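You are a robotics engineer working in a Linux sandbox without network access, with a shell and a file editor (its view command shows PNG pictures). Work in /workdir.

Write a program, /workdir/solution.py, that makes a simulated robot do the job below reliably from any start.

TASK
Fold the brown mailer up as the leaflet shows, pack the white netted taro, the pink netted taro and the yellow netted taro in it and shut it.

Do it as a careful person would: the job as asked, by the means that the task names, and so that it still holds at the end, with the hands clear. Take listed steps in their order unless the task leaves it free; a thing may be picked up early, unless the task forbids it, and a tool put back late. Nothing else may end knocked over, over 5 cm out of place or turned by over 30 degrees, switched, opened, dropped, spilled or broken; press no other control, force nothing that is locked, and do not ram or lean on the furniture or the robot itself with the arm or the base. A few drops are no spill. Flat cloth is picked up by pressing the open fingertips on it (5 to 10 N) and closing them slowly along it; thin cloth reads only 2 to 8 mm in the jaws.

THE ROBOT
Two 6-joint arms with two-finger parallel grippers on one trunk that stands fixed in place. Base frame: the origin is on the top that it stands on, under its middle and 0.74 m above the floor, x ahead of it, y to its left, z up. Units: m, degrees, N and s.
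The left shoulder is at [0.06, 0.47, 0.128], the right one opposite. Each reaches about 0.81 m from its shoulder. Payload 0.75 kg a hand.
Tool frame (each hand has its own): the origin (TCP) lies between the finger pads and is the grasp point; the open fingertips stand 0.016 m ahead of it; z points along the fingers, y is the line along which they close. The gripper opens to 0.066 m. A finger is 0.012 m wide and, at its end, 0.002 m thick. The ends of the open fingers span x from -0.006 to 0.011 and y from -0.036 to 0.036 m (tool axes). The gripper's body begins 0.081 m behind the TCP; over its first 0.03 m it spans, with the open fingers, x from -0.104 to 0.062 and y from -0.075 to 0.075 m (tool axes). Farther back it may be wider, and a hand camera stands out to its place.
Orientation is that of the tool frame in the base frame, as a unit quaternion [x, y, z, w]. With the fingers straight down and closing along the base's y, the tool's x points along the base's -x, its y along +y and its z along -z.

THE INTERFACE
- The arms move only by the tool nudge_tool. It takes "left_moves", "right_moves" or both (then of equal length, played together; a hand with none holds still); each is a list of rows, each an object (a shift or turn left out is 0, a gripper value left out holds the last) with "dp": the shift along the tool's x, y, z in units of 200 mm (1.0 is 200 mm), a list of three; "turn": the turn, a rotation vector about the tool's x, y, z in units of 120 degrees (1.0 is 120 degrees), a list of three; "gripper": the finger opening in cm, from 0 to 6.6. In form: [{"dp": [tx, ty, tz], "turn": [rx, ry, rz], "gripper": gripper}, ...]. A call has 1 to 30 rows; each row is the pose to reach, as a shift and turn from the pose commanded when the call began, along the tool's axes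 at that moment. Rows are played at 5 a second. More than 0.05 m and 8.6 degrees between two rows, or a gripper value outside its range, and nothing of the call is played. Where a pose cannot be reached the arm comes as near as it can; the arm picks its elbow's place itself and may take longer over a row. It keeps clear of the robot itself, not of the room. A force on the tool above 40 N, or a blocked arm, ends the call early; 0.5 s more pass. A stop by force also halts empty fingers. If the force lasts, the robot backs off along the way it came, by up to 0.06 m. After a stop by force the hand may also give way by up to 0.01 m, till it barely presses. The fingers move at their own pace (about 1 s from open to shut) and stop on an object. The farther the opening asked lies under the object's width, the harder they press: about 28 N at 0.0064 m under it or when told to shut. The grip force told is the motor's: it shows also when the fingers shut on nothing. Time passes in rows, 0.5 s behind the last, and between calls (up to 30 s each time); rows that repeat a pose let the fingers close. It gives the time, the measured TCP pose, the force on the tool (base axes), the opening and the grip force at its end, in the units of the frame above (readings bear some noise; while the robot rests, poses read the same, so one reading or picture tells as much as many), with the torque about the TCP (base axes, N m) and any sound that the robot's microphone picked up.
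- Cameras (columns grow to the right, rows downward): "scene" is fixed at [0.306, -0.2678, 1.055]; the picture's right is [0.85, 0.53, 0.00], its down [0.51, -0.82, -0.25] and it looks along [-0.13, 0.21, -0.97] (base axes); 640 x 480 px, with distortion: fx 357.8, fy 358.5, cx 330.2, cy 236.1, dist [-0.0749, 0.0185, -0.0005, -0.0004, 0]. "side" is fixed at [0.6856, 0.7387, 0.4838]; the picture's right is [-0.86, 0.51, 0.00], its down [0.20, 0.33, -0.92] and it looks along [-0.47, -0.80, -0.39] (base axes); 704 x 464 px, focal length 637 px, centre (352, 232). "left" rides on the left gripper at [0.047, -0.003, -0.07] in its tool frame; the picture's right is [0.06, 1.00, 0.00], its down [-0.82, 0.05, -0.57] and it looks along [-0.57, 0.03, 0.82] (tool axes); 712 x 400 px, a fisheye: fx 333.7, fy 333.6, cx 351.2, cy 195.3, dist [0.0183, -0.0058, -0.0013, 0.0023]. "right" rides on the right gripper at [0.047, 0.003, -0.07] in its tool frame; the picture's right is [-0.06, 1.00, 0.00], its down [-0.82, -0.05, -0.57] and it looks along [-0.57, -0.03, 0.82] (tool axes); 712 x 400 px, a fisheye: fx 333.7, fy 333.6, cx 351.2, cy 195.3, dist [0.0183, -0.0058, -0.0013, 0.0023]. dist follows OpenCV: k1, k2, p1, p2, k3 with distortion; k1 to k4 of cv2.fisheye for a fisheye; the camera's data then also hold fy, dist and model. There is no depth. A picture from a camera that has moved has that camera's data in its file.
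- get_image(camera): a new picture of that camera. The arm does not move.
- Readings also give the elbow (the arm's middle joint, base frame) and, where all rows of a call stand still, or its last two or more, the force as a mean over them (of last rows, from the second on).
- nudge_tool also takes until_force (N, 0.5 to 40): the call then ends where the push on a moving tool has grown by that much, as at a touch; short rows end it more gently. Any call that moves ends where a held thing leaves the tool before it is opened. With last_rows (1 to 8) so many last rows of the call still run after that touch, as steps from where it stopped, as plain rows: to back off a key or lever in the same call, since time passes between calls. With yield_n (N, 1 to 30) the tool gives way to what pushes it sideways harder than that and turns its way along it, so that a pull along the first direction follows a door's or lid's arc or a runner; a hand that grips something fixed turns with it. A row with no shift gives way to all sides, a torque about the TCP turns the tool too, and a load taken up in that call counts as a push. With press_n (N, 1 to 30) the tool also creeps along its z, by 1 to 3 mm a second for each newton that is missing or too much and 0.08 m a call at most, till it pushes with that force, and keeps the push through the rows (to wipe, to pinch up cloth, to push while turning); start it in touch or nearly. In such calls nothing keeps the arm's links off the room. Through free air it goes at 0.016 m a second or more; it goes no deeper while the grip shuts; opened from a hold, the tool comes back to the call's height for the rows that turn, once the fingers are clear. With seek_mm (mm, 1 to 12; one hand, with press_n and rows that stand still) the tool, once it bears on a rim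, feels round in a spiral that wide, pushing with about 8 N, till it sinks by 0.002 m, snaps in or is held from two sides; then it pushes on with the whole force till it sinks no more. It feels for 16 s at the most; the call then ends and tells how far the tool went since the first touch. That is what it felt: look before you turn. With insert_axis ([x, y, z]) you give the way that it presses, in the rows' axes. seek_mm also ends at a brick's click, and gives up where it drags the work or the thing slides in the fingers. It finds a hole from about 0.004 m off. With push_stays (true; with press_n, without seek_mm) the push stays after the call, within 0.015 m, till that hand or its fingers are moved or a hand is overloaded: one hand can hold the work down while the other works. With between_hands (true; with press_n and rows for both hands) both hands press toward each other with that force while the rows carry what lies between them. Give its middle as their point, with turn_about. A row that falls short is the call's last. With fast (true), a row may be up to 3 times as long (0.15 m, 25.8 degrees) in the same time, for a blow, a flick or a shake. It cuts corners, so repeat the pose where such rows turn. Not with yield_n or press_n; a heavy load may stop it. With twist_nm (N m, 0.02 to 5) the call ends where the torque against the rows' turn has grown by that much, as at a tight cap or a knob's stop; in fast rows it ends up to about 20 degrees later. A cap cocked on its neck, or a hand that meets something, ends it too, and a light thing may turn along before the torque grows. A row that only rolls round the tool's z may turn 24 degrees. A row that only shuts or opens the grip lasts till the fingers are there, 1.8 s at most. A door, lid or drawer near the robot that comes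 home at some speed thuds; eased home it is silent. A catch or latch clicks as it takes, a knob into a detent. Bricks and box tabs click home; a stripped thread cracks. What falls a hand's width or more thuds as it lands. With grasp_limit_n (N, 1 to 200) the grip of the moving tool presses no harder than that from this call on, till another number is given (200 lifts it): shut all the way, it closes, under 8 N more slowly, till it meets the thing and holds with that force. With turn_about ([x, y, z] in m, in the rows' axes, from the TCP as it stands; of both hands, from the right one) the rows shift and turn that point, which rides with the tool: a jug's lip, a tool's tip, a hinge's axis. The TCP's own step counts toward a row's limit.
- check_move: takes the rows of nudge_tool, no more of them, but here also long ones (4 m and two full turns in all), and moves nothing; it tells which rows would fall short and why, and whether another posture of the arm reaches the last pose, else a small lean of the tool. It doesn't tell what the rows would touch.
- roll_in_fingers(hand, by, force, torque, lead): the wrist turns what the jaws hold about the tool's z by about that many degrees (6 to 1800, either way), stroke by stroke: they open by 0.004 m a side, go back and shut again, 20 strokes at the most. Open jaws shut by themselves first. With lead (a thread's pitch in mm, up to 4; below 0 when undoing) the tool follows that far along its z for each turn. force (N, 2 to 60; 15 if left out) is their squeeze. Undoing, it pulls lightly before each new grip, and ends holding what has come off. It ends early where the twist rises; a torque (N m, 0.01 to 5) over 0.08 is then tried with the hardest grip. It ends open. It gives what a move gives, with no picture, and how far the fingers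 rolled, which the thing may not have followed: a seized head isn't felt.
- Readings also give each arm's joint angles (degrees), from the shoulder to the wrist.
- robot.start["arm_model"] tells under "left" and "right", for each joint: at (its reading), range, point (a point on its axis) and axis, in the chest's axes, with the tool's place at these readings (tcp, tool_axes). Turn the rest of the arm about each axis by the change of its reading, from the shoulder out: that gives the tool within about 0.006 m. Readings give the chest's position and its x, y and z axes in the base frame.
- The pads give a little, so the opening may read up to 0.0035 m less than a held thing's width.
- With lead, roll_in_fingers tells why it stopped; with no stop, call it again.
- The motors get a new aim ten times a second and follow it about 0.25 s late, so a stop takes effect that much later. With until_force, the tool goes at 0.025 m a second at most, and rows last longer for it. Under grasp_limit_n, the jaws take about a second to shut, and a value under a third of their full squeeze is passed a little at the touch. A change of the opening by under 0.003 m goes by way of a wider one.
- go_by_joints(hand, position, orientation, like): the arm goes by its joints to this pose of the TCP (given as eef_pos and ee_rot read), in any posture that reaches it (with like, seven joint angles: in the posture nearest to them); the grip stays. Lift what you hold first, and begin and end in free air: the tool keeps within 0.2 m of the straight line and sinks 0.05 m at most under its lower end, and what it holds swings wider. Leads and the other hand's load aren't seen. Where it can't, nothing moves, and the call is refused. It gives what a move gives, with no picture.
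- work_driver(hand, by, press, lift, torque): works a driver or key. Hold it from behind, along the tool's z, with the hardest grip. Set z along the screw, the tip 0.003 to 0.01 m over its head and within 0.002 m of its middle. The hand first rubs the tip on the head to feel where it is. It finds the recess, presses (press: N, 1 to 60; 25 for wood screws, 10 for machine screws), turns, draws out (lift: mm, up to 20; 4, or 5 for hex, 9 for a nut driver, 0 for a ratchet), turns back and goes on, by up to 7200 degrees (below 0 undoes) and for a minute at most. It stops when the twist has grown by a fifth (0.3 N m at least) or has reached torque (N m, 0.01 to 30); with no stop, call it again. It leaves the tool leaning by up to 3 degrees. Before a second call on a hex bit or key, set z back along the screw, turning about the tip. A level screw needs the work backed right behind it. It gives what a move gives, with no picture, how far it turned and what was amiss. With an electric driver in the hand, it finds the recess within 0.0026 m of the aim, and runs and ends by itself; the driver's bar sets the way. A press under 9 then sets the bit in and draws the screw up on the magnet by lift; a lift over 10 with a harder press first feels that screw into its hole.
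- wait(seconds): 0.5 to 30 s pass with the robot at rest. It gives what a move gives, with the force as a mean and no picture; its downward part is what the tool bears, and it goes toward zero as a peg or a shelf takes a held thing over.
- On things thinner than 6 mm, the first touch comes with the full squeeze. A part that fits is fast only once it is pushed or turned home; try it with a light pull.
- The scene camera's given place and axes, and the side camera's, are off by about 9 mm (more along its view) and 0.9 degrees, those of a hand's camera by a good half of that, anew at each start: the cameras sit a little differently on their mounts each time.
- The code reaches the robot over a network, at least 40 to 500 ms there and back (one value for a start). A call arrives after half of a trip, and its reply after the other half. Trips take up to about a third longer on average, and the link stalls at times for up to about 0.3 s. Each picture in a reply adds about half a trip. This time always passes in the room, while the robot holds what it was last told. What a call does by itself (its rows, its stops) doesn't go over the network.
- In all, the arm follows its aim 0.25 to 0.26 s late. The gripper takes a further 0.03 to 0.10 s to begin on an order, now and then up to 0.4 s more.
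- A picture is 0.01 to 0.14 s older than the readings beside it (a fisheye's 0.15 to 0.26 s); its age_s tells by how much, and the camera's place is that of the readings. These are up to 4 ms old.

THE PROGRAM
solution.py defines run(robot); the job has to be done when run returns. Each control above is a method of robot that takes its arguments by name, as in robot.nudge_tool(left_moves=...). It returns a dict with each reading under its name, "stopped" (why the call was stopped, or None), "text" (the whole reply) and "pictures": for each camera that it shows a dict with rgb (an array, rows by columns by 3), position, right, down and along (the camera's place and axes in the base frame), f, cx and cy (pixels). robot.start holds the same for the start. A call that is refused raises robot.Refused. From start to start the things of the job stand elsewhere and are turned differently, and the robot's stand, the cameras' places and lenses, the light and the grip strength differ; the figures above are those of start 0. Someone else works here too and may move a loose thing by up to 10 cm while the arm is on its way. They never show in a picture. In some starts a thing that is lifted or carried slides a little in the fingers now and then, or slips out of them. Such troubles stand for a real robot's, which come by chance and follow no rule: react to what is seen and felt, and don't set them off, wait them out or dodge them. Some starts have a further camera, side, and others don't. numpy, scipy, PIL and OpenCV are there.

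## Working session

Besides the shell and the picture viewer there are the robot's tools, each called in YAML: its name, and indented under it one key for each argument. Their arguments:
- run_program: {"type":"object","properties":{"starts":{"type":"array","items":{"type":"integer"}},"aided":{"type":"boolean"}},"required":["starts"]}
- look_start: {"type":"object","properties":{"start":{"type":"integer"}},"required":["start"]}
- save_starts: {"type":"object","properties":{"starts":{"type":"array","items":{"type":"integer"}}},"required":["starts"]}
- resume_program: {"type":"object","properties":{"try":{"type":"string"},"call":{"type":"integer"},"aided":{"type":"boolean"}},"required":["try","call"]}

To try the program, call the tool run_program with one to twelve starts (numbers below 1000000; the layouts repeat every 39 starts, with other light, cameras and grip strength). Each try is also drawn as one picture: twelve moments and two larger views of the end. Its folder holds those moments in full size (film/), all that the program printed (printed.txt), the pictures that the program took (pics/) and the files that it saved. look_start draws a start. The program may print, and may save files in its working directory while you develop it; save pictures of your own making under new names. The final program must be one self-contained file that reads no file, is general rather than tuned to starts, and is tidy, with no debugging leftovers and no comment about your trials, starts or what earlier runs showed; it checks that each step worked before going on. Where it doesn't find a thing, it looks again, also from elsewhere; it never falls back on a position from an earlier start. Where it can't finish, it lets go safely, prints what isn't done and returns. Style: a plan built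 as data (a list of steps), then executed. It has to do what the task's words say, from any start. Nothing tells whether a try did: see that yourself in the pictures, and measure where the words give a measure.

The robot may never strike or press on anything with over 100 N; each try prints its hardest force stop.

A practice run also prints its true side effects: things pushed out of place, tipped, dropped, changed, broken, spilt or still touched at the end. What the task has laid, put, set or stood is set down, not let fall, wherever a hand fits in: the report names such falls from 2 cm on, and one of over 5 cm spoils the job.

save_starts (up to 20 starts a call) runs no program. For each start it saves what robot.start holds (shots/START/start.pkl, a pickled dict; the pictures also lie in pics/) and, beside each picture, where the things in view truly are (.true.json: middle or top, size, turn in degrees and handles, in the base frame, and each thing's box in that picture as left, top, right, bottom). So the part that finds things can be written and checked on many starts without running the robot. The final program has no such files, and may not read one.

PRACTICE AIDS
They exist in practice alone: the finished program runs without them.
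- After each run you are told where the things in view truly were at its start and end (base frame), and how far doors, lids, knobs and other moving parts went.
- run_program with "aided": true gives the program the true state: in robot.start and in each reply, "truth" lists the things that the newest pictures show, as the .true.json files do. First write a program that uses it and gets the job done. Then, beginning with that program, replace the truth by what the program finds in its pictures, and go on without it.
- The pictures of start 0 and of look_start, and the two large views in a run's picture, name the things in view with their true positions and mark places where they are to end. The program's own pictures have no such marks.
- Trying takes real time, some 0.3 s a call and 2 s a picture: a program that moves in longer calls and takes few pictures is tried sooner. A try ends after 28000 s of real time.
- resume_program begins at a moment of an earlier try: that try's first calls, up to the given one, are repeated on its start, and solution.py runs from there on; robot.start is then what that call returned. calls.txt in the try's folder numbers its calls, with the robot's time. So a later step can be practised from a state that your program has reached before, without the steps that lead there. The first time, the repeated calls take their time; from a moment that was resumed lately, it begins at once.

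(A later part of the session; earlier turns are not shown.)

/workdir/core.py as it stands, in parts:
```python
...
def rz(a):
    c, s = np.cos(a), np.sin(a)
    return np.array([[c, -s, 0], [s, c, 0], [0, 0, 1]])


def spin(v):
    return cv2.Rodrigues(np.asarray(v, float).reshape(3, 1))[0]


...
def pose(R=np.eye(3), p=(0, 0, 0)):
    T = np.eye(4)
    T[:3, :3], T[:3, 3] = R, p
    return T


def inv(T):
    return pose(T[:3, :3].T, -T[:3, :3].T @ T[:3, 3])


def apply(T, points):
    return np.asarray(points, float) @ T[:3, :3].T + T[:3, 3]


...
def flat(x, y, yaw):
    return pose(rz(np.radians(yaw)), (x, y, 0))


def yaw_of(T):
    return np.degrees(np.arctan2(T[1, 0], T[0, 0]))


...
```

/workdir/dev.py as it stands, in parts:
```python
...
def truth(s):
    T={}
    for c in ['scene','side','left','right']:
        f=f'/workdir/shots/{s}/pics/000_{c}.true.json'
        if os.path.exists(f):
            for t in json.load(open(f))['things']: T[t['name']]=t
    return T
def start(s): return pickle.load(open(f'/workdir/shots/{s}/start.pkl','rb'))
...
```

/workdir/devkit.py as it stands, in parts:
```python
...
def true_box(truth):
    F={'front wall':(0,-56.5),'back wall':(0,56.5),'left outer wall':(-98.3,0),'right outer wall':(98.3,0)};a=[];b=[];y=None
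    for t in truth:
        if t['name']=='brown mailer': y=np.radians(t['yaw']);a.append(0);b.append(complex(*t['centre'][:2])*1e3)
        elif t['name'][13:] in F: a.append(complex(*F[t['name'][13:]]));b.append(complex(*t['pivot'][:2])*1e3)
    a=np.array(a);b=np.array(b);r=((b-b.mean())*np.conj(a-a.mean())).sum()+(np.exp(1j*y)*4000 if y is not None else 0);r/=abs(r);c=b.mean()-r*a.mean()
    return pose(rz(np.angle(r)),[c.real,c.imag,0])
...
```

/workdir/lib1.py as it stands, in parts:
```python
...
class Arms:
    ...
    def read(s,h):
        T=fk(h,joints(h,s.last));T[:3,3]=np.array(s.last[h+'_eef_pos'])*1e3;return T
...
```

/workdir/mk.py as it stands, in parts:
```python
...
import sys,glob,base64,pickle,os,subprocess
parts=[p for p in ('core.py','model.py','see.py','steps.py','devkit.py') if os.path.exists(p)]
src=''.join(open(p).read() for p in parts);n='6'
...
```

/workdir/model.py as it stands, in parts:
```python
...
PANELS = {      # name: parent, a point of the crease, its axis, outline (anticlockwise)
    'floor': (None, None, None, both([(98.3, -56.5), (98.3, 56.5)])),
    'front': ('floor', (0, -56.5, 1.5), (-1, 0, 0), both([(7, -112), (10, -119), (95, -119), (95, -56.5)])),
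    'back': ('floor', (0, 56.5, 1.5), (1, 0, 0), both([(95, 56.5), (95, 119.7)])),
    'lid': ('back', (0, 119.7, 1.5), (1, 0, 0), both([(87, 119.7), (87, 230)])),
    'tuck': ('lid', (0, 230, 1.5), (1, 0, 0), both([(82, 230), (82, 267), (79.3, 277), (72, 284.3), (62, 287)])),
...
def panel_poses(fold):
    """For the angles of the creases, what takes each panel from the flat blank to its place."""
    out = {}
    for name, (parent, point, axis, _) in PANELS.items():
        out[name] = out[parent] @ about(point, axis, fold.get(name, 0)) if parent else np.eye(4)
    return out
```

View /workdir/v/a.png

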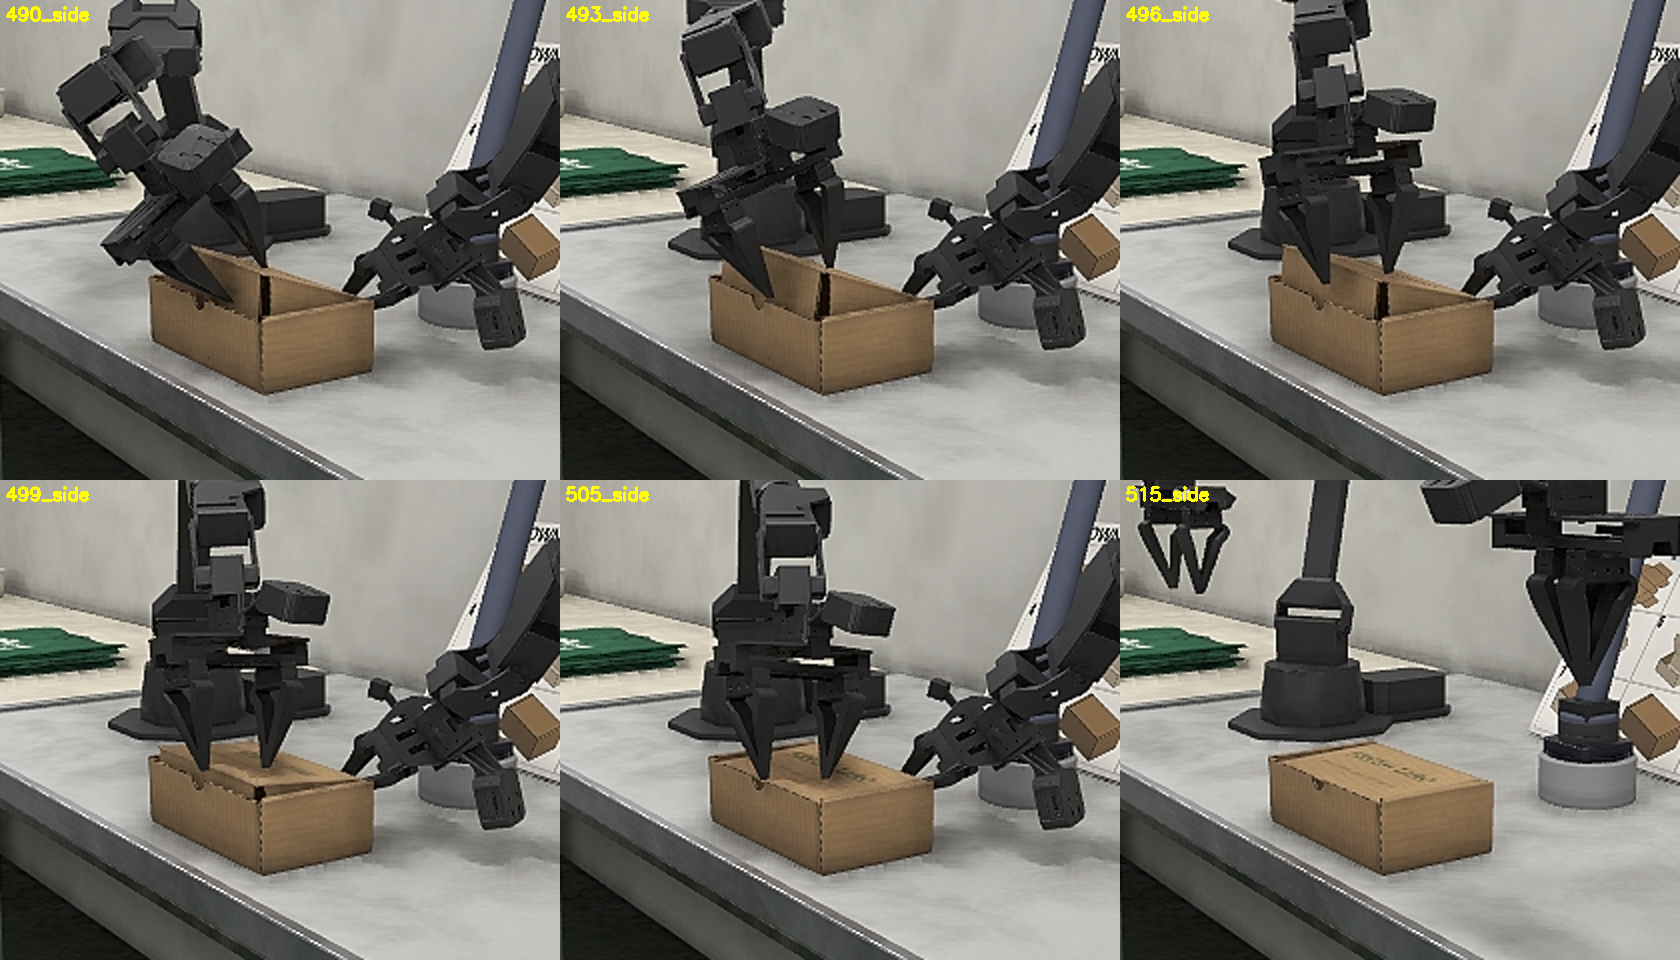

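```bash
cd /workdir; cat dev.py fit0.py cal1.py fing2.py; cat e4.py e9.py e10.py
```

```text
import json,numpy as np,pickle,os,cv2
def truth(s):
    T={}
    for c in ['scene','side','left','right']:
        f=f'/workdir/shots/{s}/pics/000_{c}.true.json'
        if os.path.exists(f):
            for t in json.load(open(f))['things']: T[t['name']]=t
    return T
def start(s): return pickle.load(open(f'/workdir/shots/{s}/start.pkl','rb'))
def project(cam,P):
    P=np.asarray(P,float); d=P-np.asarray(cam['position'])
    x=d@np.asarray(cam['right']); y=d@np.asarray(cam['down']); z=d@np.asarray(cam['along'])
    m=cam.get('model'); fy=cam.get('fy',cam['f'])
    if m=='fisheye':
        r=np.hypot(x,y)+1e-12; th=np.arctan2(r,z); k=cam['dist']; t2=th*th
        td=th*(1+t2*(k[0]+t2*(k[1]+t2*(k[2]+t2*k[3])))); a=td*x/r; b=td*y/r
    else:
        a=x/z;b=y/z
        if m=='radial':
            k1,k2,p1,p2,k3=cam['dist']; r2=a*a+b*b; g=1+r2*(k1+r2*(k2+r2*k3))
            a,b=a*g+2*p1*a*b+p2*(r2+2*a*a), b*g+p1*(r2+2*b*b)+2*p2*a*b
    return np.stack([cam['cx']+cam['f']*a,cam['cy']+fy*b],-1)
def rect(cam,c,yaw,res=0.001,ur=(-.27,.27),vr=(-.16,.33),z=0.003):
    u,v=np.meshgrid(np.arange(ur[0],ur[1],res),np.arange(vr[1],vr[0],-res))
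    P=np.stack([c[0]+u*np.cos(yaw)-v*np.sin(yaw),c[1]+u*np.sin(yaw)+v*np.cos(yaw),u*0+z],-1)
    px=project(cam,P).astype(np.float32)
    return cv2.remap(cam['rgb'],px[...,0],px[...,1],cv2.INTER_CUBIC)
import numpy as np,cv2,pickle
from dev import project
from scipy.spatial.transform import Rotation as Rot
from scipy.ndimage import map_coordinates
half=[(10,-119),(95,-119),None,(95,-117.5),(123,-115.5),(148,-100.5),(148,-63),(144,-59),(99,-59),None,(102,-57.2),(161.5,-57.2),None,(162,-53.4),(229.5,-50.3),None,(229.7,-17),(229.7,17),None,(229.5,50.3),(162,53.4),None,(161.5,57.2),(102,57.2),None,
(99,59),(144,59),(148,63),(148,100.5),(123,115.5),(95,117.5),None,(100,124.5),(112,131.5),(122,141),(132,153),(141.5,166.5),(141.5,207),(89,224),None,(82,232),(82,268),None,(62,287),(0,287)]
def segs():
    S=[]
    for a,b in zip(half[:-1],half[1:]):
        if a and b: S.append((a,b))
    for v0,v1 in ((18,40.5),(-40.5,-18)):
        S+=[((89.5,v0),(89.5,v1)),((94,v1),(94,v0))]
    S+=[((-b[0],b[1]),(-a[0],a[1])) for a,b in S]
    return S
def samples(S,step=4):
    P=[];T=[]
    for a,b in S:
        a=np.array(a,float);b=np.array(b,float);L=np.linalg.norm(b-a)
        if L<6: continue
        n=max(1,int(L/step))
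        for i in range(n): P.append([*(a+(b-a)*(i+.5)/n),3.1]);T.append([*((b-a)/L),0])
    return np.array(P)/1e3,np.array(T)
def camof(cam,p,R):
    c=dict(cam); M=R.as_matrix(); c.update(position=p,right=M[:,0],down=M[:,1],along=M[:,2]); return c
def camR(cam): return Rot.from_matrix(np.stack([cam['right'],cam['down'],cam['along']],1))
def fit(cam,p,R,P,T,ranges=(40,30,20,12,8,5,4,3),dbg=None):
    rgb=cam['rgb'].astype(np.float32); C=cv2.GaussianBlur(rgb[...,0]-rgb[...,2],(0,0),0.8)
    dark=cv2.morphologyEx((rgb.max(2)<75).astype(np.uint8),cv2.MORPH_OPEN,np.ones((9,9),np.uint8)); dark=cv2.dilate(dark,np.ones((7,7),np.uint8))
    H,W=C.shape; N=np.stack([T[:,1],-T[:,0],T[:,2]],1); p0,R0=p.copy(),R
    for rg in ranges:
        c=camof(cam,p,R); x=project(c,P); t=project(c,P+T*1e-3)-x; o=project(c,P+N*1e-3)-x
        n=np.stack([t[:,1],-t[:,0]],1); n/=np.linalg.norm(n,axis=1)[:,None]; n*=np.sign((n*o).sum(1))[:,None]
        k=np.arange(-rg-1,rg+1.1,0.5); X=x[:,None]+k[None,:,None]*n[:,None]
        v=map_coordinates(C,[X[...,1],X[...,0]],order=1,mode='nearest'); bad=map_coordinates(dark,[X[...,1],X[...,0]],order=0,cval=1)
        g=(v[:,:-4]-v[:,4:])*(bad[:,2:-2]==0); kk=k[2:-2]
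        j=np.argmax(g*np.exp(-0.5*(kk/rg)**2),1); I=np.arange(len(P)); ok=(g[I,j]>14)&(j>0)&(j<len(kk)-1)
        j=np.clip(j,1,len(kk)-2); den=g[I,j-1]-2*g[I,j]+g[I,j+1]; d=kk[j]+0.5*np.clip(0.5*(g[I,j-1]-g[I,j+1])/np.where(den<-1e-6,den,-1e9),-1,1)
        tgt=x+d[:,None]*n
        for it in range(4):
            x1=project(camof(cam,p,R),P); e=((tgt-x1)*n).sum(1); J=[]
            for a in range(6):
                dd=np.zeros(6);dd[a]=1e-5
                J.append(((project(camof(cam,p+dd[:3],Rot.from_rotvec(dd[3:])*R),P)-x1)*n).sum(1)/1e-5)
            J=np.array(J).T; sc=max(0.7,rg/4); w=ok/(1+(e/sc)**2)/sc**2
            Hs=J.T@(J*w[:,None]); pr=np.diag([1/0.01**2]*3+[1/0.06**2]*3)
            dx=np.linalg.solve(Hs+pr,J.T@(w*e)-pr@np.r_[p-p0,(R*R0.inv()).as_rotvec()]); p=p+dx[:3];R=Rot.from_rotvec(dx[3:])*R
    good=ok&(abs(e)<1.5)
    if dbg is not None:
        im=cam['rgb'][...,::-1].copy()
        for a,gd in zip(x1,good):
            if 0<=a[0]<W and 0<=a[1]<H: cv2.circle(im,tuple(np.round(a).astype(int)),1,(0,255,0) if gd else (0,0,255),-1)
        dbg.append(im)
    return p,R,good.sum(),ok.sum(),np.sqrt(np.diag(np.linalg.inv(Hs+pr)))
def boxpose(tr):
    F={'':(0,0),' front wall':(0,-87.9),' back wall':(0,88.1),' left inner wall':(-199.3,0),' right inner wall':(199.3,0),' left wall top':(-164.8,0),' right wall top':(164.8,0),' left outer wall':(-130,0),' right outer wall':(130,0),' left front ear':(-120,-86.7),' right front ear':(120,-86.7),' left back ear':(-120,86.7),' right back ear':(120,86.7)}
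    a=[];b=[]
    for t in tr:
        k=t['name'][12:]
        if t['name'].startswith('brown') and k in F: a.append(complex(*F[k])/1e3);b.append(complex(*t['centre'][:2]))
    a=np.array(a);b=np.array(b); r=((b-b.mean())*np.conj(a-a.mean())).sum(); r/=abs(r); c=b.mean()-r*a.mean()
    return np.array([c.real,c.imag,0]),Rot.from_rotvec([0,0,np.angle(r)])
if __name__=='__main__':
    P,T=samples(segs()); out=[];dbg=[]
    for s in (6,1,33):
        st,data=pickle.load(open(f'runs/006_start{s}/cal.pkl','rb'))
        c,RB=boxpose({t['name']:t for d in data for t in d[2]['truth']}.values())
        for h,l,r in data[1:]:
            cam=r['pictures'][h]; p0=RB.inv().apply(cam['position']-c); R0=RB.inv()*camR(cam)
            p,R,ng,no,sg=fit(cam,p0,R0,P,T,dbg=dbg)
            print(s,h,ng,no,np.round(RB.apply(p-p0)*1e3,1),np.round(np.degrees(RB.apply((R*R0.inv()).as_rotvec())),1),np.round(sg[:3]*1e3,1))
            out.append((s,h,l,cam,p,R,ng,no,sg,c,RB))
    pickle.dump(out,open('fit0.pkl','wb'))
    cv2.imwrite('v/a.png',np.vstack([np.hstack(dbg[i:i+3]) for i in range(0,9,3)]))
import numpy as np,pickle
from kin0 import *
from fit0 import camR
from dev import start
np.set_printoptions(precision=2,suppress=True,linewidth=200)
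out=pickle.load(open('fit0.pkl','rb'))
for s in (6,1,33):
  st=start(s)
  for h in ('left','right'):
    ch=Chain(st['arm_model'][h],np.array([0,0,0.128])); rows=[]
    for s_,h_,l,cam,p,R,ng,no,sg,c,RB in out:
        if s_!=s or h_!=h or ng<100 or ng<0.9*no: continue
        q=np.radians(np.array(l[h+'_joint angles'])[IDX]); pf,Rf,P,A=ch.fk(q)
        Rt=Rot.from_quat(l[h+'_ee_rot']); pt=np.array(l[h+'_eef_pos'])
        cp=RB.apply(p)+c; cR=RB*R
        y=np.r_[cp-cam['position'],(cR*camR(cam).inv()).as_rotvec()]
        J=np.vstack([np.cross(A,cam['position']-P).T,A.T]); M=Rt.as_matrix(); Z=np.zeros((3,3))
        tau=grav(pf,Rf,P,A)
        rows.append((y,J,np.block([[M,Z],[Z,M]]),tau,sg,pt-pf,Rt.inv().apply(cam['position']-pt),np.degrees((Rt.inv()*camR(cam)).as_rotvec())))
    print(s,h,len(rows),'fk diff',np.std([r[5] for r in rows],0)*1e3,np.mean([r[5] for r in rows],0)*1e3,'cam',np.mean([r[6] for r in rows],0)*1e3,np.mean([r[7] for r in rows],0))
    for name,fn,pr in (('off',lambda r:np.hstack([r[1],r[2]]),[0.03]*6+[0.005]*3+[0.05]*3),('off+grav',lambda r:np.hstack([r[1],r[2],r[1]*r[3]]),[0.03]*6+[0.005]*3+[0.05]*3+[0.01,0.01,0.01,0.03,0.03,0.03]),
        ('off+grav+bl',lambda r:np.hstack([r[1],r[2],r[1]*r[3],r[1]*np.tanh(r[3]/0.1)]),[0.03]*6+[0.005]*3+[0.05]*3+[0.01,0.01,0.01,0.03,0.03,0.03]+[0.01]*6)):
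        W=np.array([1/0.0007]*3+[1/0.004]*3)
        X=np.vstack([fn(r)*W[:,None] for r in rows]+[np.diag(1/np.array(pr))]); Y=np.r_[np.concatenate([r[0]*W for r in rows]),np.zeros(len(pr))]
        b=np.linalg.lstsq(X,Y,rcond=None)[0]; e=np.array([r[0]-fn(r)@b for r in rows])
        print('  ',name,'rms',e[:,:3].std(0)*1e3,np.degrees(e[:,3:].std(0)),'| q',np.degrees(b[:6]),'cam',b[6:9]*1e3,np.degrees(b[9:12]),np.degrees(b[12:]))
import numpy as np,pickle,cv2
from scipy.spatial.transform import Rotation as Rot
from dev import *
from fit0 import camR,camof
# calibrated mount offsets (tool frame) from cal1
M={(6,'left'):([0.3,1.9,-2.0],[.26,.26,1.23]),(33,'left'):([1.6,-2.55,6.42],[-.51,.74,1.32]),(1,'right'):([3.16,.74,1.18],[.31,-.27,1.57]),(33,'right'):([-2.9,3.2,.74],[-.76,-.37,-.33])}
ims=[]
for (s,h),(dp,dr) in M.items():
    st,data=pickle.load(open(f'runs/006_start{s}/cal.pkl','rb'))
    D=[(l,r['pictures'][h]) for hh,l,r in data if hh==h]
    m=np.percentile(np.array([c['rgb'] for l,c in D]).astype(float),75,axis=0); m=np.clip((m/255)**0.55*255,0,255).astype(np.uint8)[...,::-1]
    l,cam=D[0]; Rt=Rot.from_quat(l[h+'_ee_rot'])
    p=np.mean([Rot.from_quat(l[h+'_ee_rot']).inv().apply(c['position']-l[h+'_eef_pos']) for l,c in D],0)+np.array(dp)/1e3
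    R=Rot.from_rotvec(np.radians(dr))*Rt.inv()*camR(cam)
    row=[]
    for sg in (-1,1):
        x,z=np.meshgrid(np.arange(-30,45,.2),np.arange(-75,25,.2))
        px=project(camof(cam,p,R),np.stack([x,x*0+sg*33,z],-1)/1e3).astype(np.float32)
        im=cv2.remap(m,px[...,0],px[...,1],cv2.INTER_LINEAR)
        for a in range(-30,45,10):
            for b in range(-70,25,10): cv2.circle(im,(int((a+30)*5),int((b+75)*5)),3 if a==0 and b==0 else 1,(0,0,255),-1)
        row.append(im)
    ims.append(np.hstack(row))
cv2.imwrite('v/a.png',np.vstack([np.hstack(ims[:2]),np.hstack(ims[2:])]))
# table edge
from fit0 import segs,samples,fit,boxpose
for s in range(0,39,3):
    st=start(s);cam=st['pictures']['scene'];T=truth(s);c,RB=boxpose(T.values())
    xs=np.arange(0.25,0.45,0.001);ys=np.arange(-0.45,0.45,0.005)
    X,Y=np.meshgrid(xs,ys);px=project(cam,np.stack([X,Y,X*0],-1)).astype(np.float32)
    im=cv2.remap(cam['rgb'],px[...,0],px[...,1],cv2.INTER_LINEAR).astype(float).mean(2)
    g=im[:,:-4]-im[:,4:]; j=g.argmax(1); ok=g.max(1)>40
    from scipy.stats import theilslopes
    r=theilslopes(xs[j+2][ok],ys[ok]); print(s,'edge x',round(r[1],3),'slope deg',round(np.degrees(r[0]),1))
def run(robot):
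    R=Counted(robot);A=Arms(R);J=Job(R,A);J.box=true_box(R.truth)
    for h in HANDS:
        A[h].offset=DQ6[h];A.jump(h,inverse(h,J.home(h)))
    R.get_image(camera='scene')
    J.drag(flat(305,0,90));show('drag',A,J.box,HANDS);J.box=true_box(R.truth) if not DRY else J.box
    J.park(*HANDS);mark('dragged',A)
    a,b='right','left'
    W=lambda t:J.at(a,wall_turn(-1,t)@fingers((80,-56.5,42),-90,0,-53))
    W0=shift(0,0,-10)@W(20)
    way=[shift(0,0,100)@W(60)@shift(0,0,-60),W0@shift(0,0,-75),W0]
    A.enter(a,way+[W(t) for t in span(20,137,20)])
    A.go({a:[(way[1],50),W0]});A.settle(a)
    A.go({a:[(W(20),16)]},step=3);A.go({a:[(None,0)]});show('shut',A,J.box,[a])
    A.go({a:[W(t) for t in span(20,136)]});R.wait(seconds=12);show('held',A,J.box,[a])
    A.go({a:[W(t) for t in span(136,80)]});show('back',A,J.box,[a]);mark('front',A,box=J.box)
    roll=J.box@about((-98,0,0),(0,-1,0),7)@inv(J.box)
    A.go({a:[roll@W(80)]},turn=2);show('roll',A,J.box,[a],all=True)
    for t in R.truth:
        if 'handles' in t: print(t['name'][13:],np.round(apply(inv(J.box),np.array(t['handles'][0])*1e3)),end='; ')
    print()
    E=lambda wall,ear,s=15,low=0:J.at(b,wall_turn(1,wall)@about((95,56.5,0),(0,0,-1),ear)@fingers((95+s,56.5-low,44.5),-90,0,-62))
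    E0=E(0,45,15,33)
    to=lambda u,z:shift(*(J.box[:3,:3]@(u-105.6,0,z-12)))@E0
    qs(b,[shift(0,0,70)@E(10,10)@shift(0,0,-70),to(170,30),to(170,7),to(136,7),E(0,45),E(60,0),E(100,0),E(136,0)]);A.enter(b,[shift(0,0,70)@E(10,10)@shift(0,0,-70),to(170,30),to(170,7),to(136,7),E(0,45),E(60,0),E(100,0),E(136,0)])
    A.go({b:[(to(170,30),66),to(165,8)]});A.settle(b);A.go({b:[to(136,8)]},step=10);show('under',A,J.box,[b],33,all=True)
    R.get_image(camera='left')
    A.go({a:[W(80)]},turn=2);show('down',A)
    A.go({b:[to(128,16),E0]},step=6);show('raised',A,J.box,[b],33)
    A.go({b:[(E(0,45),8)]},step=5);A.go({b:[(None,0)]});show('pinched',A,J.box,[b])
    R.get_image(camera='side');R.get_image(camera='scene')
    A.go({a:[(None,50)]});A.go({a:[W(80)@shift(0,0,-90)]});J.park(a);show('free',A);mark('ear',A,box=J.box)
    for w0,w1 in ((0,30),(30,60),(60,90),(90,136)):
        A.go({b:[E(t,max(0,45-t*0.75)) for t in span(w0,w1)]});show(f'w{w1}',A,J.box,[b])
    R.wait(seconds=12);R.get_image(camera='side');R.get_image(camera='scene')
    A.go({b:[E(t,0) for t in span(136,80)]});A.go({b:[(None,40)]});A.go({b:[E(80,0)@shift(0,0,-70)]});J.park(b);show('done',A,all=True)
    mark('walls',A,box=J.box)
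def run(robot):
    R,A,more=resume(robot);J=Job(R,A);J.box=more['box']
    a,b='right','left'
    W=lambda t,u=80,s=-53,h=42:J.at(a,wall_turn(-1,t)@fingers((u,-56.5,h),-90,0,s))
    H=lambda t:W(t,40,-8,44)
    A.go({a:[(None,30)]});A.go({a:[W(80)@shift(0,0,-50)]});A.enter(a,[H(80)@shift(0,0,-50),H(80),H(120),H(152)]);A.go({a:[H(80)]});A.settle(a);A.go({a:[(None,8)]});A.go({a:[(None,0)]})
    A.go({a:[H(t) for t in span(80,135)]});R.get_image(camera='scene');show('135',A,J.box,[a]);A[a].pressing=True
    for t in (140,145,149):
        A.go({a:[H(t)]},turn=2);R.get_image(camera='scene');show(f'{t}',A,J.box,[a])
    R.wait(seconds=15);R.get_image(camera='side');show('held',A,J.box,[a]);A.go({a:[H(135)]});A[a].pressing=False
    A.go({a:[H(t) for t in span(135,88)]});mark('front',A,box=J.box);A.go({a:[(None,40)]});R.wait(seconds=2);R.get_image(camera='scene');show('rest',A)
    R.wait(seconds=30);R.get_image(camera='scene');show('rest',A,all=True)
def run(robot):
    R,A,more=resume(robot);J=Job(R,A);J.box=more['box']
    a,b='right','left'
    W=lambda t:J.at(a,wall_turn(-1,t)@fingers((40,-56.5,44),-90,0,-8))
    J.box=flat(345,0,90);A.go({a:[W(88)]},step=10)
    roll=lambda d:J.box@about((-98,0,0),(0,-1,0),d)@inv(J.box)
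    A.go({a:[roll(8)@W(88)]},turn=2);R.get_image(camera='scene');show('roll',A,J.box,[a])
    print([(t['name'][13:],np.round(apply(inv(J.box),np.array(t['handles'][0])*1e3))) for t in R.truth if 'back ear' in t['name']])
    E=lambda wall,ear,s=10,low=0:J.at(b,wall_turn(1,wall)@about((95,56.5,0),(0,0,-1),ear)@fingers((95+s,56.5-low,44.5),-90,0,-62))
    E0=E(0,45,15,33)
    to=lambda u,z:shift(*(J.box[:3,:3]@(u-105.6,0,z-12)))@E0
    back=shift(-90,0,0)
    bend=lambda t:np.interp(t,(0,60,105,150),(45,0,0,-35))
    A.enter(b,[shift(0,0,70)@E(10,10)@shift(0,0,-70),to(170,30),to(170,7),to(136,7),E(0,45),E(60,0)]+[back@E(t,bend(t)) for t in span(60,158,20)])
    A.go({b:[(to(170,30),66),to(165,10)]});A.settle(b);A.go({b:[to(136,10)]},step=10)
    A.go({a:[W(88)]},turn=2)
    A.go({b:[to(128,16),E(0,45,10,33)]},step=6)
    A.go({b:[(E(0,45),8)]},step=5);A.go({b:[(None,0)]});show('pinched',A,J.box,[b])
    A.go({b:[E(t,bend(t)) for t in span(0,70)]})
    J.box=flat(255,0,90);A.go({a:[W(88)],b:[E(70,0)]},step=10)
    A.go({a:[(None,40)]});A.go({a:[W(88)@shift(0,0,-60)]});J.park(a);mark('b70',A,box=J.box)
    A.go({b:[E(t,bend(t)) for t in span(70,135)]});R.get_image(camera='scene');show('135',A,J.box,[b]);A[b].pressing=True
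    for t in (142,149,156):
        A.go({b:[E(t,bend(t))]},turn=2);R.get_image(camera='scene');show(f'{t}',A,J.box,[b])
    R.wait(seconds=15);R.get_image(camera='side');show('held',A,J.box,[b]);A.go({b:[E(t,bend(t)) for t in span(156,135)]});A[b].pressing=False
    A.go({b:[E(t,bend(t)) for t in span(135,88)]});A.go({b:[(None,40)]});A.go({b:[E(88,0)@shift(0,0,-70)]});J.park(b)
    loc(J,R,A);show('walls',A,all=True);mark('walls',A,box=J.box)
```

```bash
cd /workdir; python - <<'EOF'
import cv2,numpy as np
from dev import start
ims=[]
for n in range(39):
    im=start(n)['pictures']['scene']['rgb'][:,:,::-1];im=cv2.resize(im,(280,210),interpolation=cv2.INTER_AREA).copy();cv2.putText(im,str(n),(5,20),0,0.6,(0,255,255),2);ims.append(im)
while len(ims)%7: ims.append(ims[0]*0)
cv2.imwrite('v/a.png',np.vstack([np.hstack(ims[i:i+7]) for i in range(0,42,7)]))
EOF
```

```text
(no output)
```

View /workdir/v/a.png

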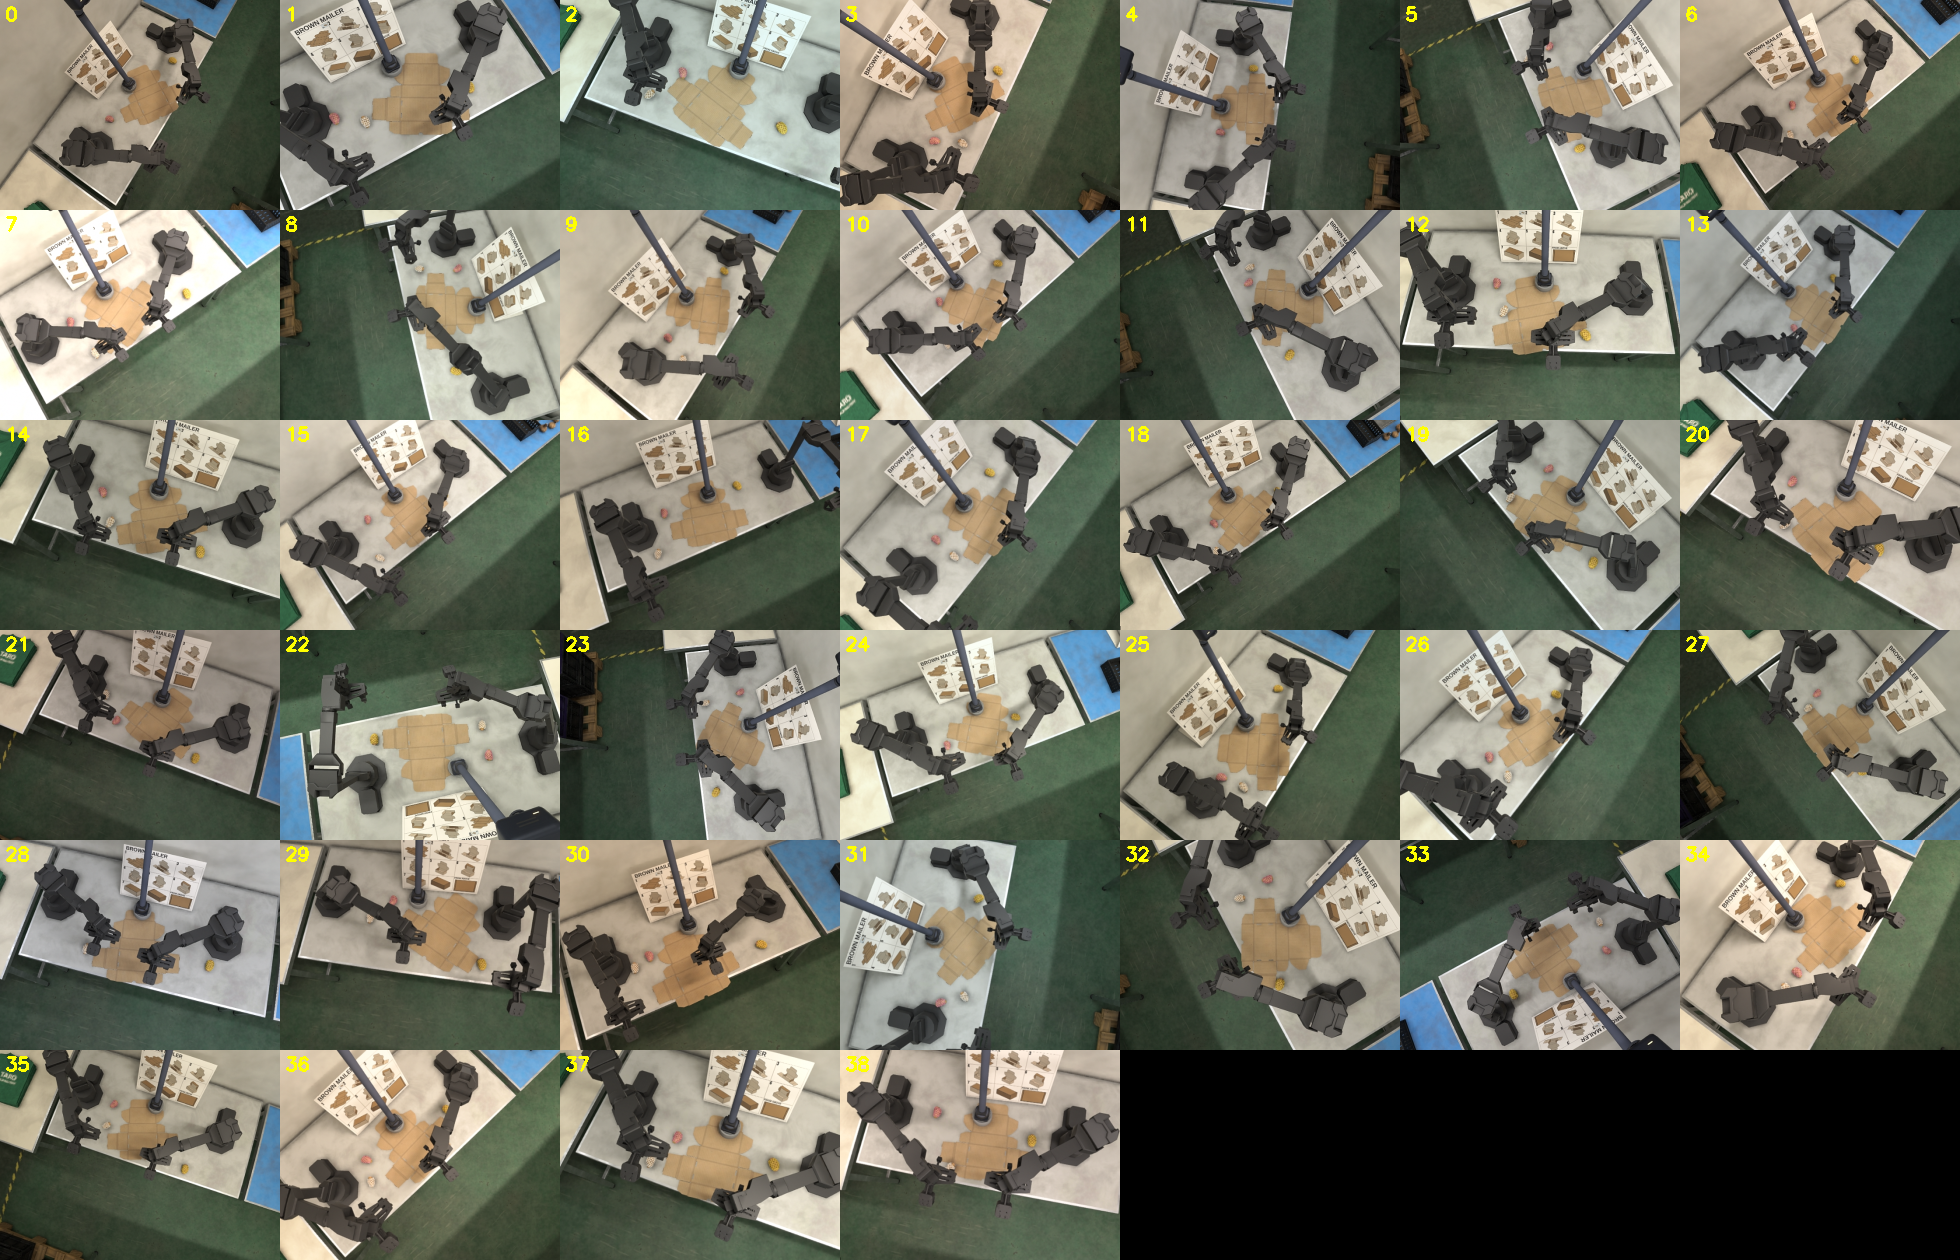

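```bash
cd /workdir; cat > see.py <<'EOF'


# ---------------------------------------------------------------- pictures

def twisted(v, point):
    """A small motion: a shift v[:3] in mm and a turn v[3:] in degrees about a point."""
    R = spin(np.radians(v[3:]))
    return pose(R, point + v[:3] - R @ point)


def camera_pose(picture):
    R = np.array([picture['right'], picture['down'], picture['along']]).T
    return pose(Rotation.from_matrix(R).as_matrix(), np.array(picture['position']) * 1e3)


def sample(image, px, outside=0, order=1):
    return ndimage.map_coordinates(image, [px[..., 1], px[..., 0]], order=order, cval=outside)


class View:
    """A picture and the pose T of its camera. Its brown is zero for all that is grey; dark marks the arms."""

    def __init__(self, picture, T):
        self.lens, self.T = picture, T
        self.rgb = cv2.GaussianBlur(picture['rgb'].astype(np.float32), (0, 0), 0.7) + 1
        red, green, blue = self.rgb.transpose(2, 0, 1)
        grey = (np.abs(red / blue - 1.05) < 0.3) & (green < 1.15 * red) & (green > np.percentile(green, 55)) & (red < 250)
        white = np.median(self.rgb[grey], 0) if grey.sum() > 500 else np.full(3, 150, np.float32)
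        self.rgb /= white
        self.brown = self.rgb[..., 0] - self.rgb[..., 2]
        dark = (self.rgb.max(2) < 0.55) & (np.ptp(self.rgb, axis=2) < 0.07)
        self.dark = cv2.morphologyEx(dark.astype(np.uint8), cv2.MORPH_OPEN, np.ones((5, 5), np.uint8))

    def project(self, points):
        x, y, z = np.moveaxis(apply(inv(self.T), points), -1, 0)
        k = self.lens.get('dist', [0] * 5)
        if self.lens.get('model') == 'fisheye':
            r = np.hypot(x, y) + 1e-9
            t = np.arctan2(r, z)
            t2 = np.minimum(t * t, 1.7)
            scale = t * (1 + t2 * (k[0] + t2 * (k[1] + t2 * (k[2] + t2 * k[3])))) / r
            a, b = x * scale, y * scale
        else:
            a, b = x / np.maximum(z, 1), y / np.maximum(z, 1)
            r2 = np.minimum(a * a + b * b, 2)
            scale = 1 + r2 * (k[0] + r2 * (k[1] + r2 * k[4]))
            a, b = (a * scale + 2 * k[2] * a * b + k[3] * (r2 + 2 * a * a),
                    b * scale + 2 * k[3] * a * b + k[2] * (r2 + 2 * b * b))
        return np.stack([self.lens['cx'] + self.lens['f'] * a,
                         self.lens['cy'] + self.lens.get('fy', self.lens['f']) * b], -1)

    def from_above(self, image, xs, ys, z=0, outside=0):
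        """An image of this view, resampled on a level grid (rows along x)."""
        x, y = np.meshgrid(xs, ys, indexing='ij')
        return sample(image, self.project(np.stack([x, y, np.full(x.shape, z)], -1)), outside)

    def edges(self, px, normal, reach, image=None):
        """How far along the normals the card ends, in pixels, and where such an end is seen."""
        image = self.brown if image is None else image
        k = np.arange(-reach - 3, reach + 3.1, 0.5)
        lines = px[:, None] + k[:, None] * normal[:, None]
        v, rows_ = sample(image, lines, np.nan), np.arange(len(px))
        drop = np.nan_to_num(v[:, 4:-8] - v[:, 8:-4])
        ends = (v[:, 12:] < 0.5 * v[:, :-12]) & (drop > 0.06)
        j = np.argmax(drop * ends * np.exp(-0.5 * (k[6:-6] / reach) ** 2), 1).clip(1, drop.shape[1] - 2)
        before, peak, after = drop[rows_, j - 1], drop[rows_, j], drop[rows_, j + 1]
        found = ends[rows_, j] & (peak >= before) & (peak >= after)
        return k[j + 6] + 0.25 * (before - after) / np.minimum(before - 2 * peak + after, -1e-6) * found, found


def outline_samples(step=5):
    owner, points, tangents = [], [], []
    for i, (_, _, _, outline) in enumerate(PANELS.values()):
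        for a, b in zip(np.array(outline, float), np.roll(outline, -1, 0)):
            n = int(np.ceil(np.linalg.norm(b - a) / step))
            owner += [i] * n
            points += [(*(a + (b - a) * k / n), 0) for k in range(n)]
            tangents += [(*(b - a) / n, 0)] * n
    return np.array(owner), np.array(points), np.array(tangents)


OWNER, POINTS, TANGENTS = outline_samples()


def carried_by(crease):
    """Which of the outline samples turn with a crease."""
    def hangs(name):
        return name is not None and (name == crease or hangs(PANELS[name][0]))
    return np.array([hangs(name) for name in PANELS])[OWNER]


def silhouette(view, box, fold):
    """The mailer's mask in a view, and samples of its rim: their numbers, places, pixels and outward normals."""
    M = box @ np.array(list(panel_poses(fold).values()))[OWNER]
    faces = np.array([np.einsum('nij,nj->ni', M[:, :3, :3], POINTS + (0, 0, z)) + M[:, :3, 3] for z in (0, 3)])
    mask, corners = np.zeros(view.brown.shape, np.uint8), view.project(faces)
    for i in range(len(PANELS)):
        for face in corners[:, OWNER == i]:
            cv2.fillPoly(mask, [np.round(face.clip(-3000, 3000) * 16).astype(np.int32)], 1, shift=4)
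    half = np.einsum('nij,nj->ni', M[:, :3, :3], TANGENTS) / 2
    px = view.project(faces + half)
    along = px[1] - corners[1]
    length = np.linalg.norm(along, axis=1) + 1e-9
    number = np.tile(np.arange(len(OWNER)), 2)
    normal = np.concatenate([along[:, ::-1] * (s, -s) / length[:, None] for s in (1, -1)])
    face = ((px[1] - px[0])[number] * normal).sum(1) > 0
    px, place = px[face.astype(int), number], (faces + half)[face.astype(int), number]
    rim = (length[number] > 0.25) & (sample(mask, px + 1.7 * normal, 1, 0) == 0) & (sample(mask, px + 4 * normal, 1, 0) == 0)
    rim &= sample(view.dark, px - 3 * normal, 1, 0) == 0
    return mask, number[rim], place[rim], px[rim], normal[rim]


def fit(views, box, fold, slack, camera=(0.7, 0.15), reaches=(16, 10, 6, 4, 3)):
    """Lays the mailer's silhouette on the views. slack tells how far 'place', 'yaw' and creases may be off, camera
    how far each view's pose (mm, degrees). Returns box, fold, the share of the rim that was seen where it belongs,
    and the covariance of the unknowns: box, creases, cameras."""
    fold, creases = dict(fold), [name for name in slack if name in PANELS]
    carried = [carried_by(name) for name in creases]
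    spread = np.r_[[slack.get('place', 1e-3)] * 2, slack.get('yaw', 1e-3), [slack[name] for name in creases],
                   np.repeat(camera * len(views), 3)]
    total, degree = np.zeros(len(spread)), np.pi / 180
    for reach in np.repeat(reaches, 2):
        poses, J, miss, found = panel_poses(fold), [], [], []
        for k, view in enumerate(views):
            _, number, place, px, normal = silhouette(view, box, fold)
            pull = np.stack([((view.project(place + 0.1 * e) - px) * normal).sum(1) / 0.1 for e in np.eye(3)], 1)
            rows_ = np.zeros((len(px), len(spread)))
            rows_[:, :2], rows_[:, 2] = pull[:, :2], np.cross(place - box[:3, 3], pull)[:, 2] * degree
            for i, name in enumerate(creases):
                T, (_, point, axis, _) = box @ poses[name], PANELS[name]
                rows_[:, 3 + i] = np.cross(place - apply(T, point), pull) @ T[:3, :3] @ axis * degree * carried[i][number]
            first = 3 + len(creases) + 6 * k
            rows_[:, first:first + 6] = -np.c_[pull, np.cross(place - view.T[:3, 3], pull) * degree]
            offset, seen = view.edges(px, normal, reach)
            J, miss, found = J + [rows_], miss + [offset], found + [seen]
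        J, miss, found = np.concatenate(J), np.concatenate(miss), np.concatenate(found)
        scale, step = max(0.7, reach / 4), np.zeros(len(spread))
        for _ in range(4):
            weight = 0.4 * found / (scale**2 + (miss - J @ step) ** 2)
            covariance = np.linalg.inv(J.T @ (J * weight[:, None]) + np.diag(spread**-2.))
            step = covariance @ (J.T @ (weight * miss) - total / spread**2)
        total += step
        box = twisted(np.r_[step[:2], 0, 0, 0, step[2]], box[:3, 3]) @ box
        for name, change in zip(creases, step[3:]):
            fold[name] = fold.get(name, 0) + change
        for view, change in zip(views, step[3 + len(creases):].reshape(-1, 6)):
            view.T = twisted(change, view.T[:3, 3]) @ view.T
    share = (found & (np.abs(miss - J @ step) < 1.5)).sum() / max(len(miss), 80)
    return box, fold, share, covariance


def find_blank(view):
    """The rough pose of the flat blank, by matching its shape at all turns."""
    xs, ys = np.arange(-300, 800, 6.), np.arange(-660, 660, 6.)
    card = (view.from_above(view.brown, xs, ys) > 0.2) * 2. - 1
    card[view.from_above(view.dark, xs, ys) > 0] = 0
    best = (-np.inf, None)
    for yaw in range(0, 360, 4):
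        shape = np.zeros((111, 111), np.float32)
        for _, _, _, outline in PANELS.values():
            cells = np.array(outline) @ rz(np.radians(yaw))[:2, :2].T / 6 + 55
            cv2.fillPoly(shape, [np.round(cells[:, ::-1]).astype(np.int32)], 1)
        _, score, _, (j, i) = cv2.minMaxLoc(cv2.matchTemplate(card.astype(np.float32), shape, cv2.TM_CCORR))
        best = max(best, (score / shape.sum(), flat(xs[i + 55], ys[j + 55], yaw)), key=lambda b: b[0])
    return best
EOF
sed -i 's/^from scipy.spatial.transform import Rotation/from scipy import ndimage, optimize\nfrom scipy.spatial.transform import Rotation/' core.py
cat > lib2.py <<'EOF'
import pickle,glob,json,time
for _p in ('core.py','model.py','see.py','steps.py','devkit.py'): exec(compile(open('/workdir/'+_p).read(),_p,'exec'))
from dev import truth,start
np.set_printoptions(precision=2,suppress=True,linewidth=200)
def draw(view,box,fold,reach=3,zoom=1):
    im=view.lens['rgb'][...,::-1].copy();im=cv2.resize(im,None,fx=zoom,fy=zoom,interpolation=cv2.INTER_CUBIC)
    _,n,P,px,nr=silhouette(view,box,fold);d,ok=view.edges(px,nr,reach)
    for p,a,b in zip(px,d,ok): cv2.circle(im,tuple(np.round((p+.5)*zoom-.5).astype(int).tolist()),1,(0,255,0) if b and abs(a)<1.5 else (0,255,255) if b else (0,0,255),-1)
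    return im
def sheet(ims,cols,f='/workdir/v/a.png',W=None):
    W=W or 2000//cols;out=[]
    for im in ims:
        k=W/im.shape[1];out.append(cv2.resize(im,None,fx=k,fy=k,interpolation=cv2.INTER_AREA))
    H=max(i.shape[0] for i in out);out=[np.pad(i,((0,H-i.shape[0]),(0,W-i.shape[1]),(0,0))) for i in out]
    while len(out)%cols: out.append(out[0]*0)
    cv2.imwrite(f,np.vstack([np.hstack(out[i:i+cols]) for i in range(0,len(out),cols)]))
def xyw(T): return np.r_[T[:2,3],yaw_of(T)]
EOF
cat > t1.py <<'EOF'
from lib2 import *
for n in range(39):
    p=start(n)['pictures']['scene'];v=View(p,camera_pose(p));t=time.time();s,B=find_blank(v);t1=time.time()
    B2,_,share,C=fit([v],B,{},dict(place=20,yaw=5),camera=(9,0.9),reaches=(6,4,3));T=true_box(truth(n).values())
    print(n,round(s,2),np.round(xyw(B)-xyw(T)),np.round(xyw(B2)-xyw(T),1),round(share,2),round(t1-t,1),round(time.time()-t1,1),end=' |\n'[2 if n%2 else 1])
EOF
python t1.py
```

```text
0 0.78 [-3. 14. -1.] [-3.6 11.4  0.1] 0.83 0.3 0.1|1 0.63 [  2. -10.  -2.] [-5.7 -4.7 -0.7] 0.76 0.3 0.0
2 0.78 [-3. 11.  1.] [-3.3  5.9 -0.1] 0.81 0.3 0.1|3 0.59 [-6. 13. -1.] [-5.5 13.4  0.2] 0.86 0.3 0.1
4 0.62 [24.  5. -1.] [ 3.3 17.2 -0.5] 0.81 0.3 0.1|5 0.61 [7. 0. 1.] [-1.2 -6.3  0.1] 0.77 0.4 0.1
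6 0.47 [10.  9.  1.] [2.9 5.  0.1] 0.79 0.4 0.1|7 0.49 [28.  2.  0.] [-3.4  7.6  0.4] 0.76 0.4 0.1
8 0.51 [ 20. -11.   0.] [  4.9 -11.8   0.6] 0.79 0.3 0.0|9 0.7 [0. 1. 0.] [-6.1  1.5 -0.1] 0.81 0.3 0.0
10 0.61 [ -1. -16.  -2.] [-9.7 -7.3 -0. ] 0.69 0.3 0.0|11 0.5 [ -3. -15.  -2.] [-1.1 -3.9  0.1] 0.84 0.3 0.0
12 0.5 [-5.  4.  1.] [-9.6  3.4 -0.4] 0.76 0.3 0.0|13 0.61 [-1. -7.  1.] [-7.5 -3.5  0.5] 0.76 0.3 0.0
14 0.5 [-9. 10. -1.] [-8.4  7.  -0.5] 0.83 0.3 0.0|15 0.54 [-17.  -6.   3.] [-10.8 -10.8   1.1] 0.84 0.3 0.1
16 0.65 [10. -0.  2.] [-1.6  0.7  0.3] 0.87 0.4 0.1|17 0.59 [-25.   2.   1.] [-23.3   3.3  -0.1] 0.81 0.3 0.1
18 0.66 [-21. -14.  -2.] [-19.7  -2.4   0. ] 0.78 0.3 0.1|19 0.43 [11.  3. -2.] [ -1.9 -14.7  -0.3] 0.81 0.3 0.0
20 0.59 [-10.  -3.  -0.] [-3.2 -1.8 -0.1] 0.8 0.3 0.1|21 0.54 [ 0.  9. -1.] [-2.3  5.3 -0.5] 0.83 0.3 0.0
22 0.83 [  4. -19.  -2.] [ -6.5 -10.   -0.9] 0.83 0.3 0.1|23 0.7 [ 4. -6. -0.] [ 8.  -3.3  0.5] 0.8 0.4 0.1
24 0.73 [-0. -9. -0.] [ 5.1 -5.1  0.7] 0.74 0.4 0.1|25 0.81 [-20.   2.  -1.] [-18.8  -6.    0.1] 0.77 0.4 0.1
26 0.57 [ 3.  2. -1.] [ 5.   2.2 -0.4] 0.86 0.4 0.1|27 0.58 [-17.   8.   2.] [-13.9   5.8   0.2] 0.67 0.4 0.1
28 0.52 [  4. -12.   0.] [ -3.7 -17.4   0.4] 0.84 0.4 0.1|29 0.75 [14.  1.  2.] [ 0.7 -1.   0.8] 0.81 0.4 0.1
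30 0.65 [18. 14.  1.] [ 2.3 16.7 -0.7] 0.77 0.4 0.1|31 0.68 [ 3. -1. -2.] [-0.1  1.8  0.4] 0.82 0.4 0.1
32 0.81 [-9. 11.  2.] [-6.4  8.2 -0.1] 0.71 0.4 0.1|33 0.75 [ 2. -3.  1.] [-5.7  1.2  0.6] 0.75 0.4 0.1
34 0.72 [17. -3.  0.] [8.9 9.1 0. ] 0.76 0.3 0.0|35 0.57 [ -2. -11.  -1.] [-10.3 -12.7   0.2] 0.76 0.4 0.1
36 0.48 [-11.   8.  -2.] [-14.7  14.6  -1. ] 0.87 0.4 0.1|37 0.5 [15. -2. -1.] [-0.5  0.9  0.5] 0.69 0.4 0.1
38 0.61 [-8. 12.  2.] [-9.6 14.6  0.9] 0.78 0.4 0.1|
```

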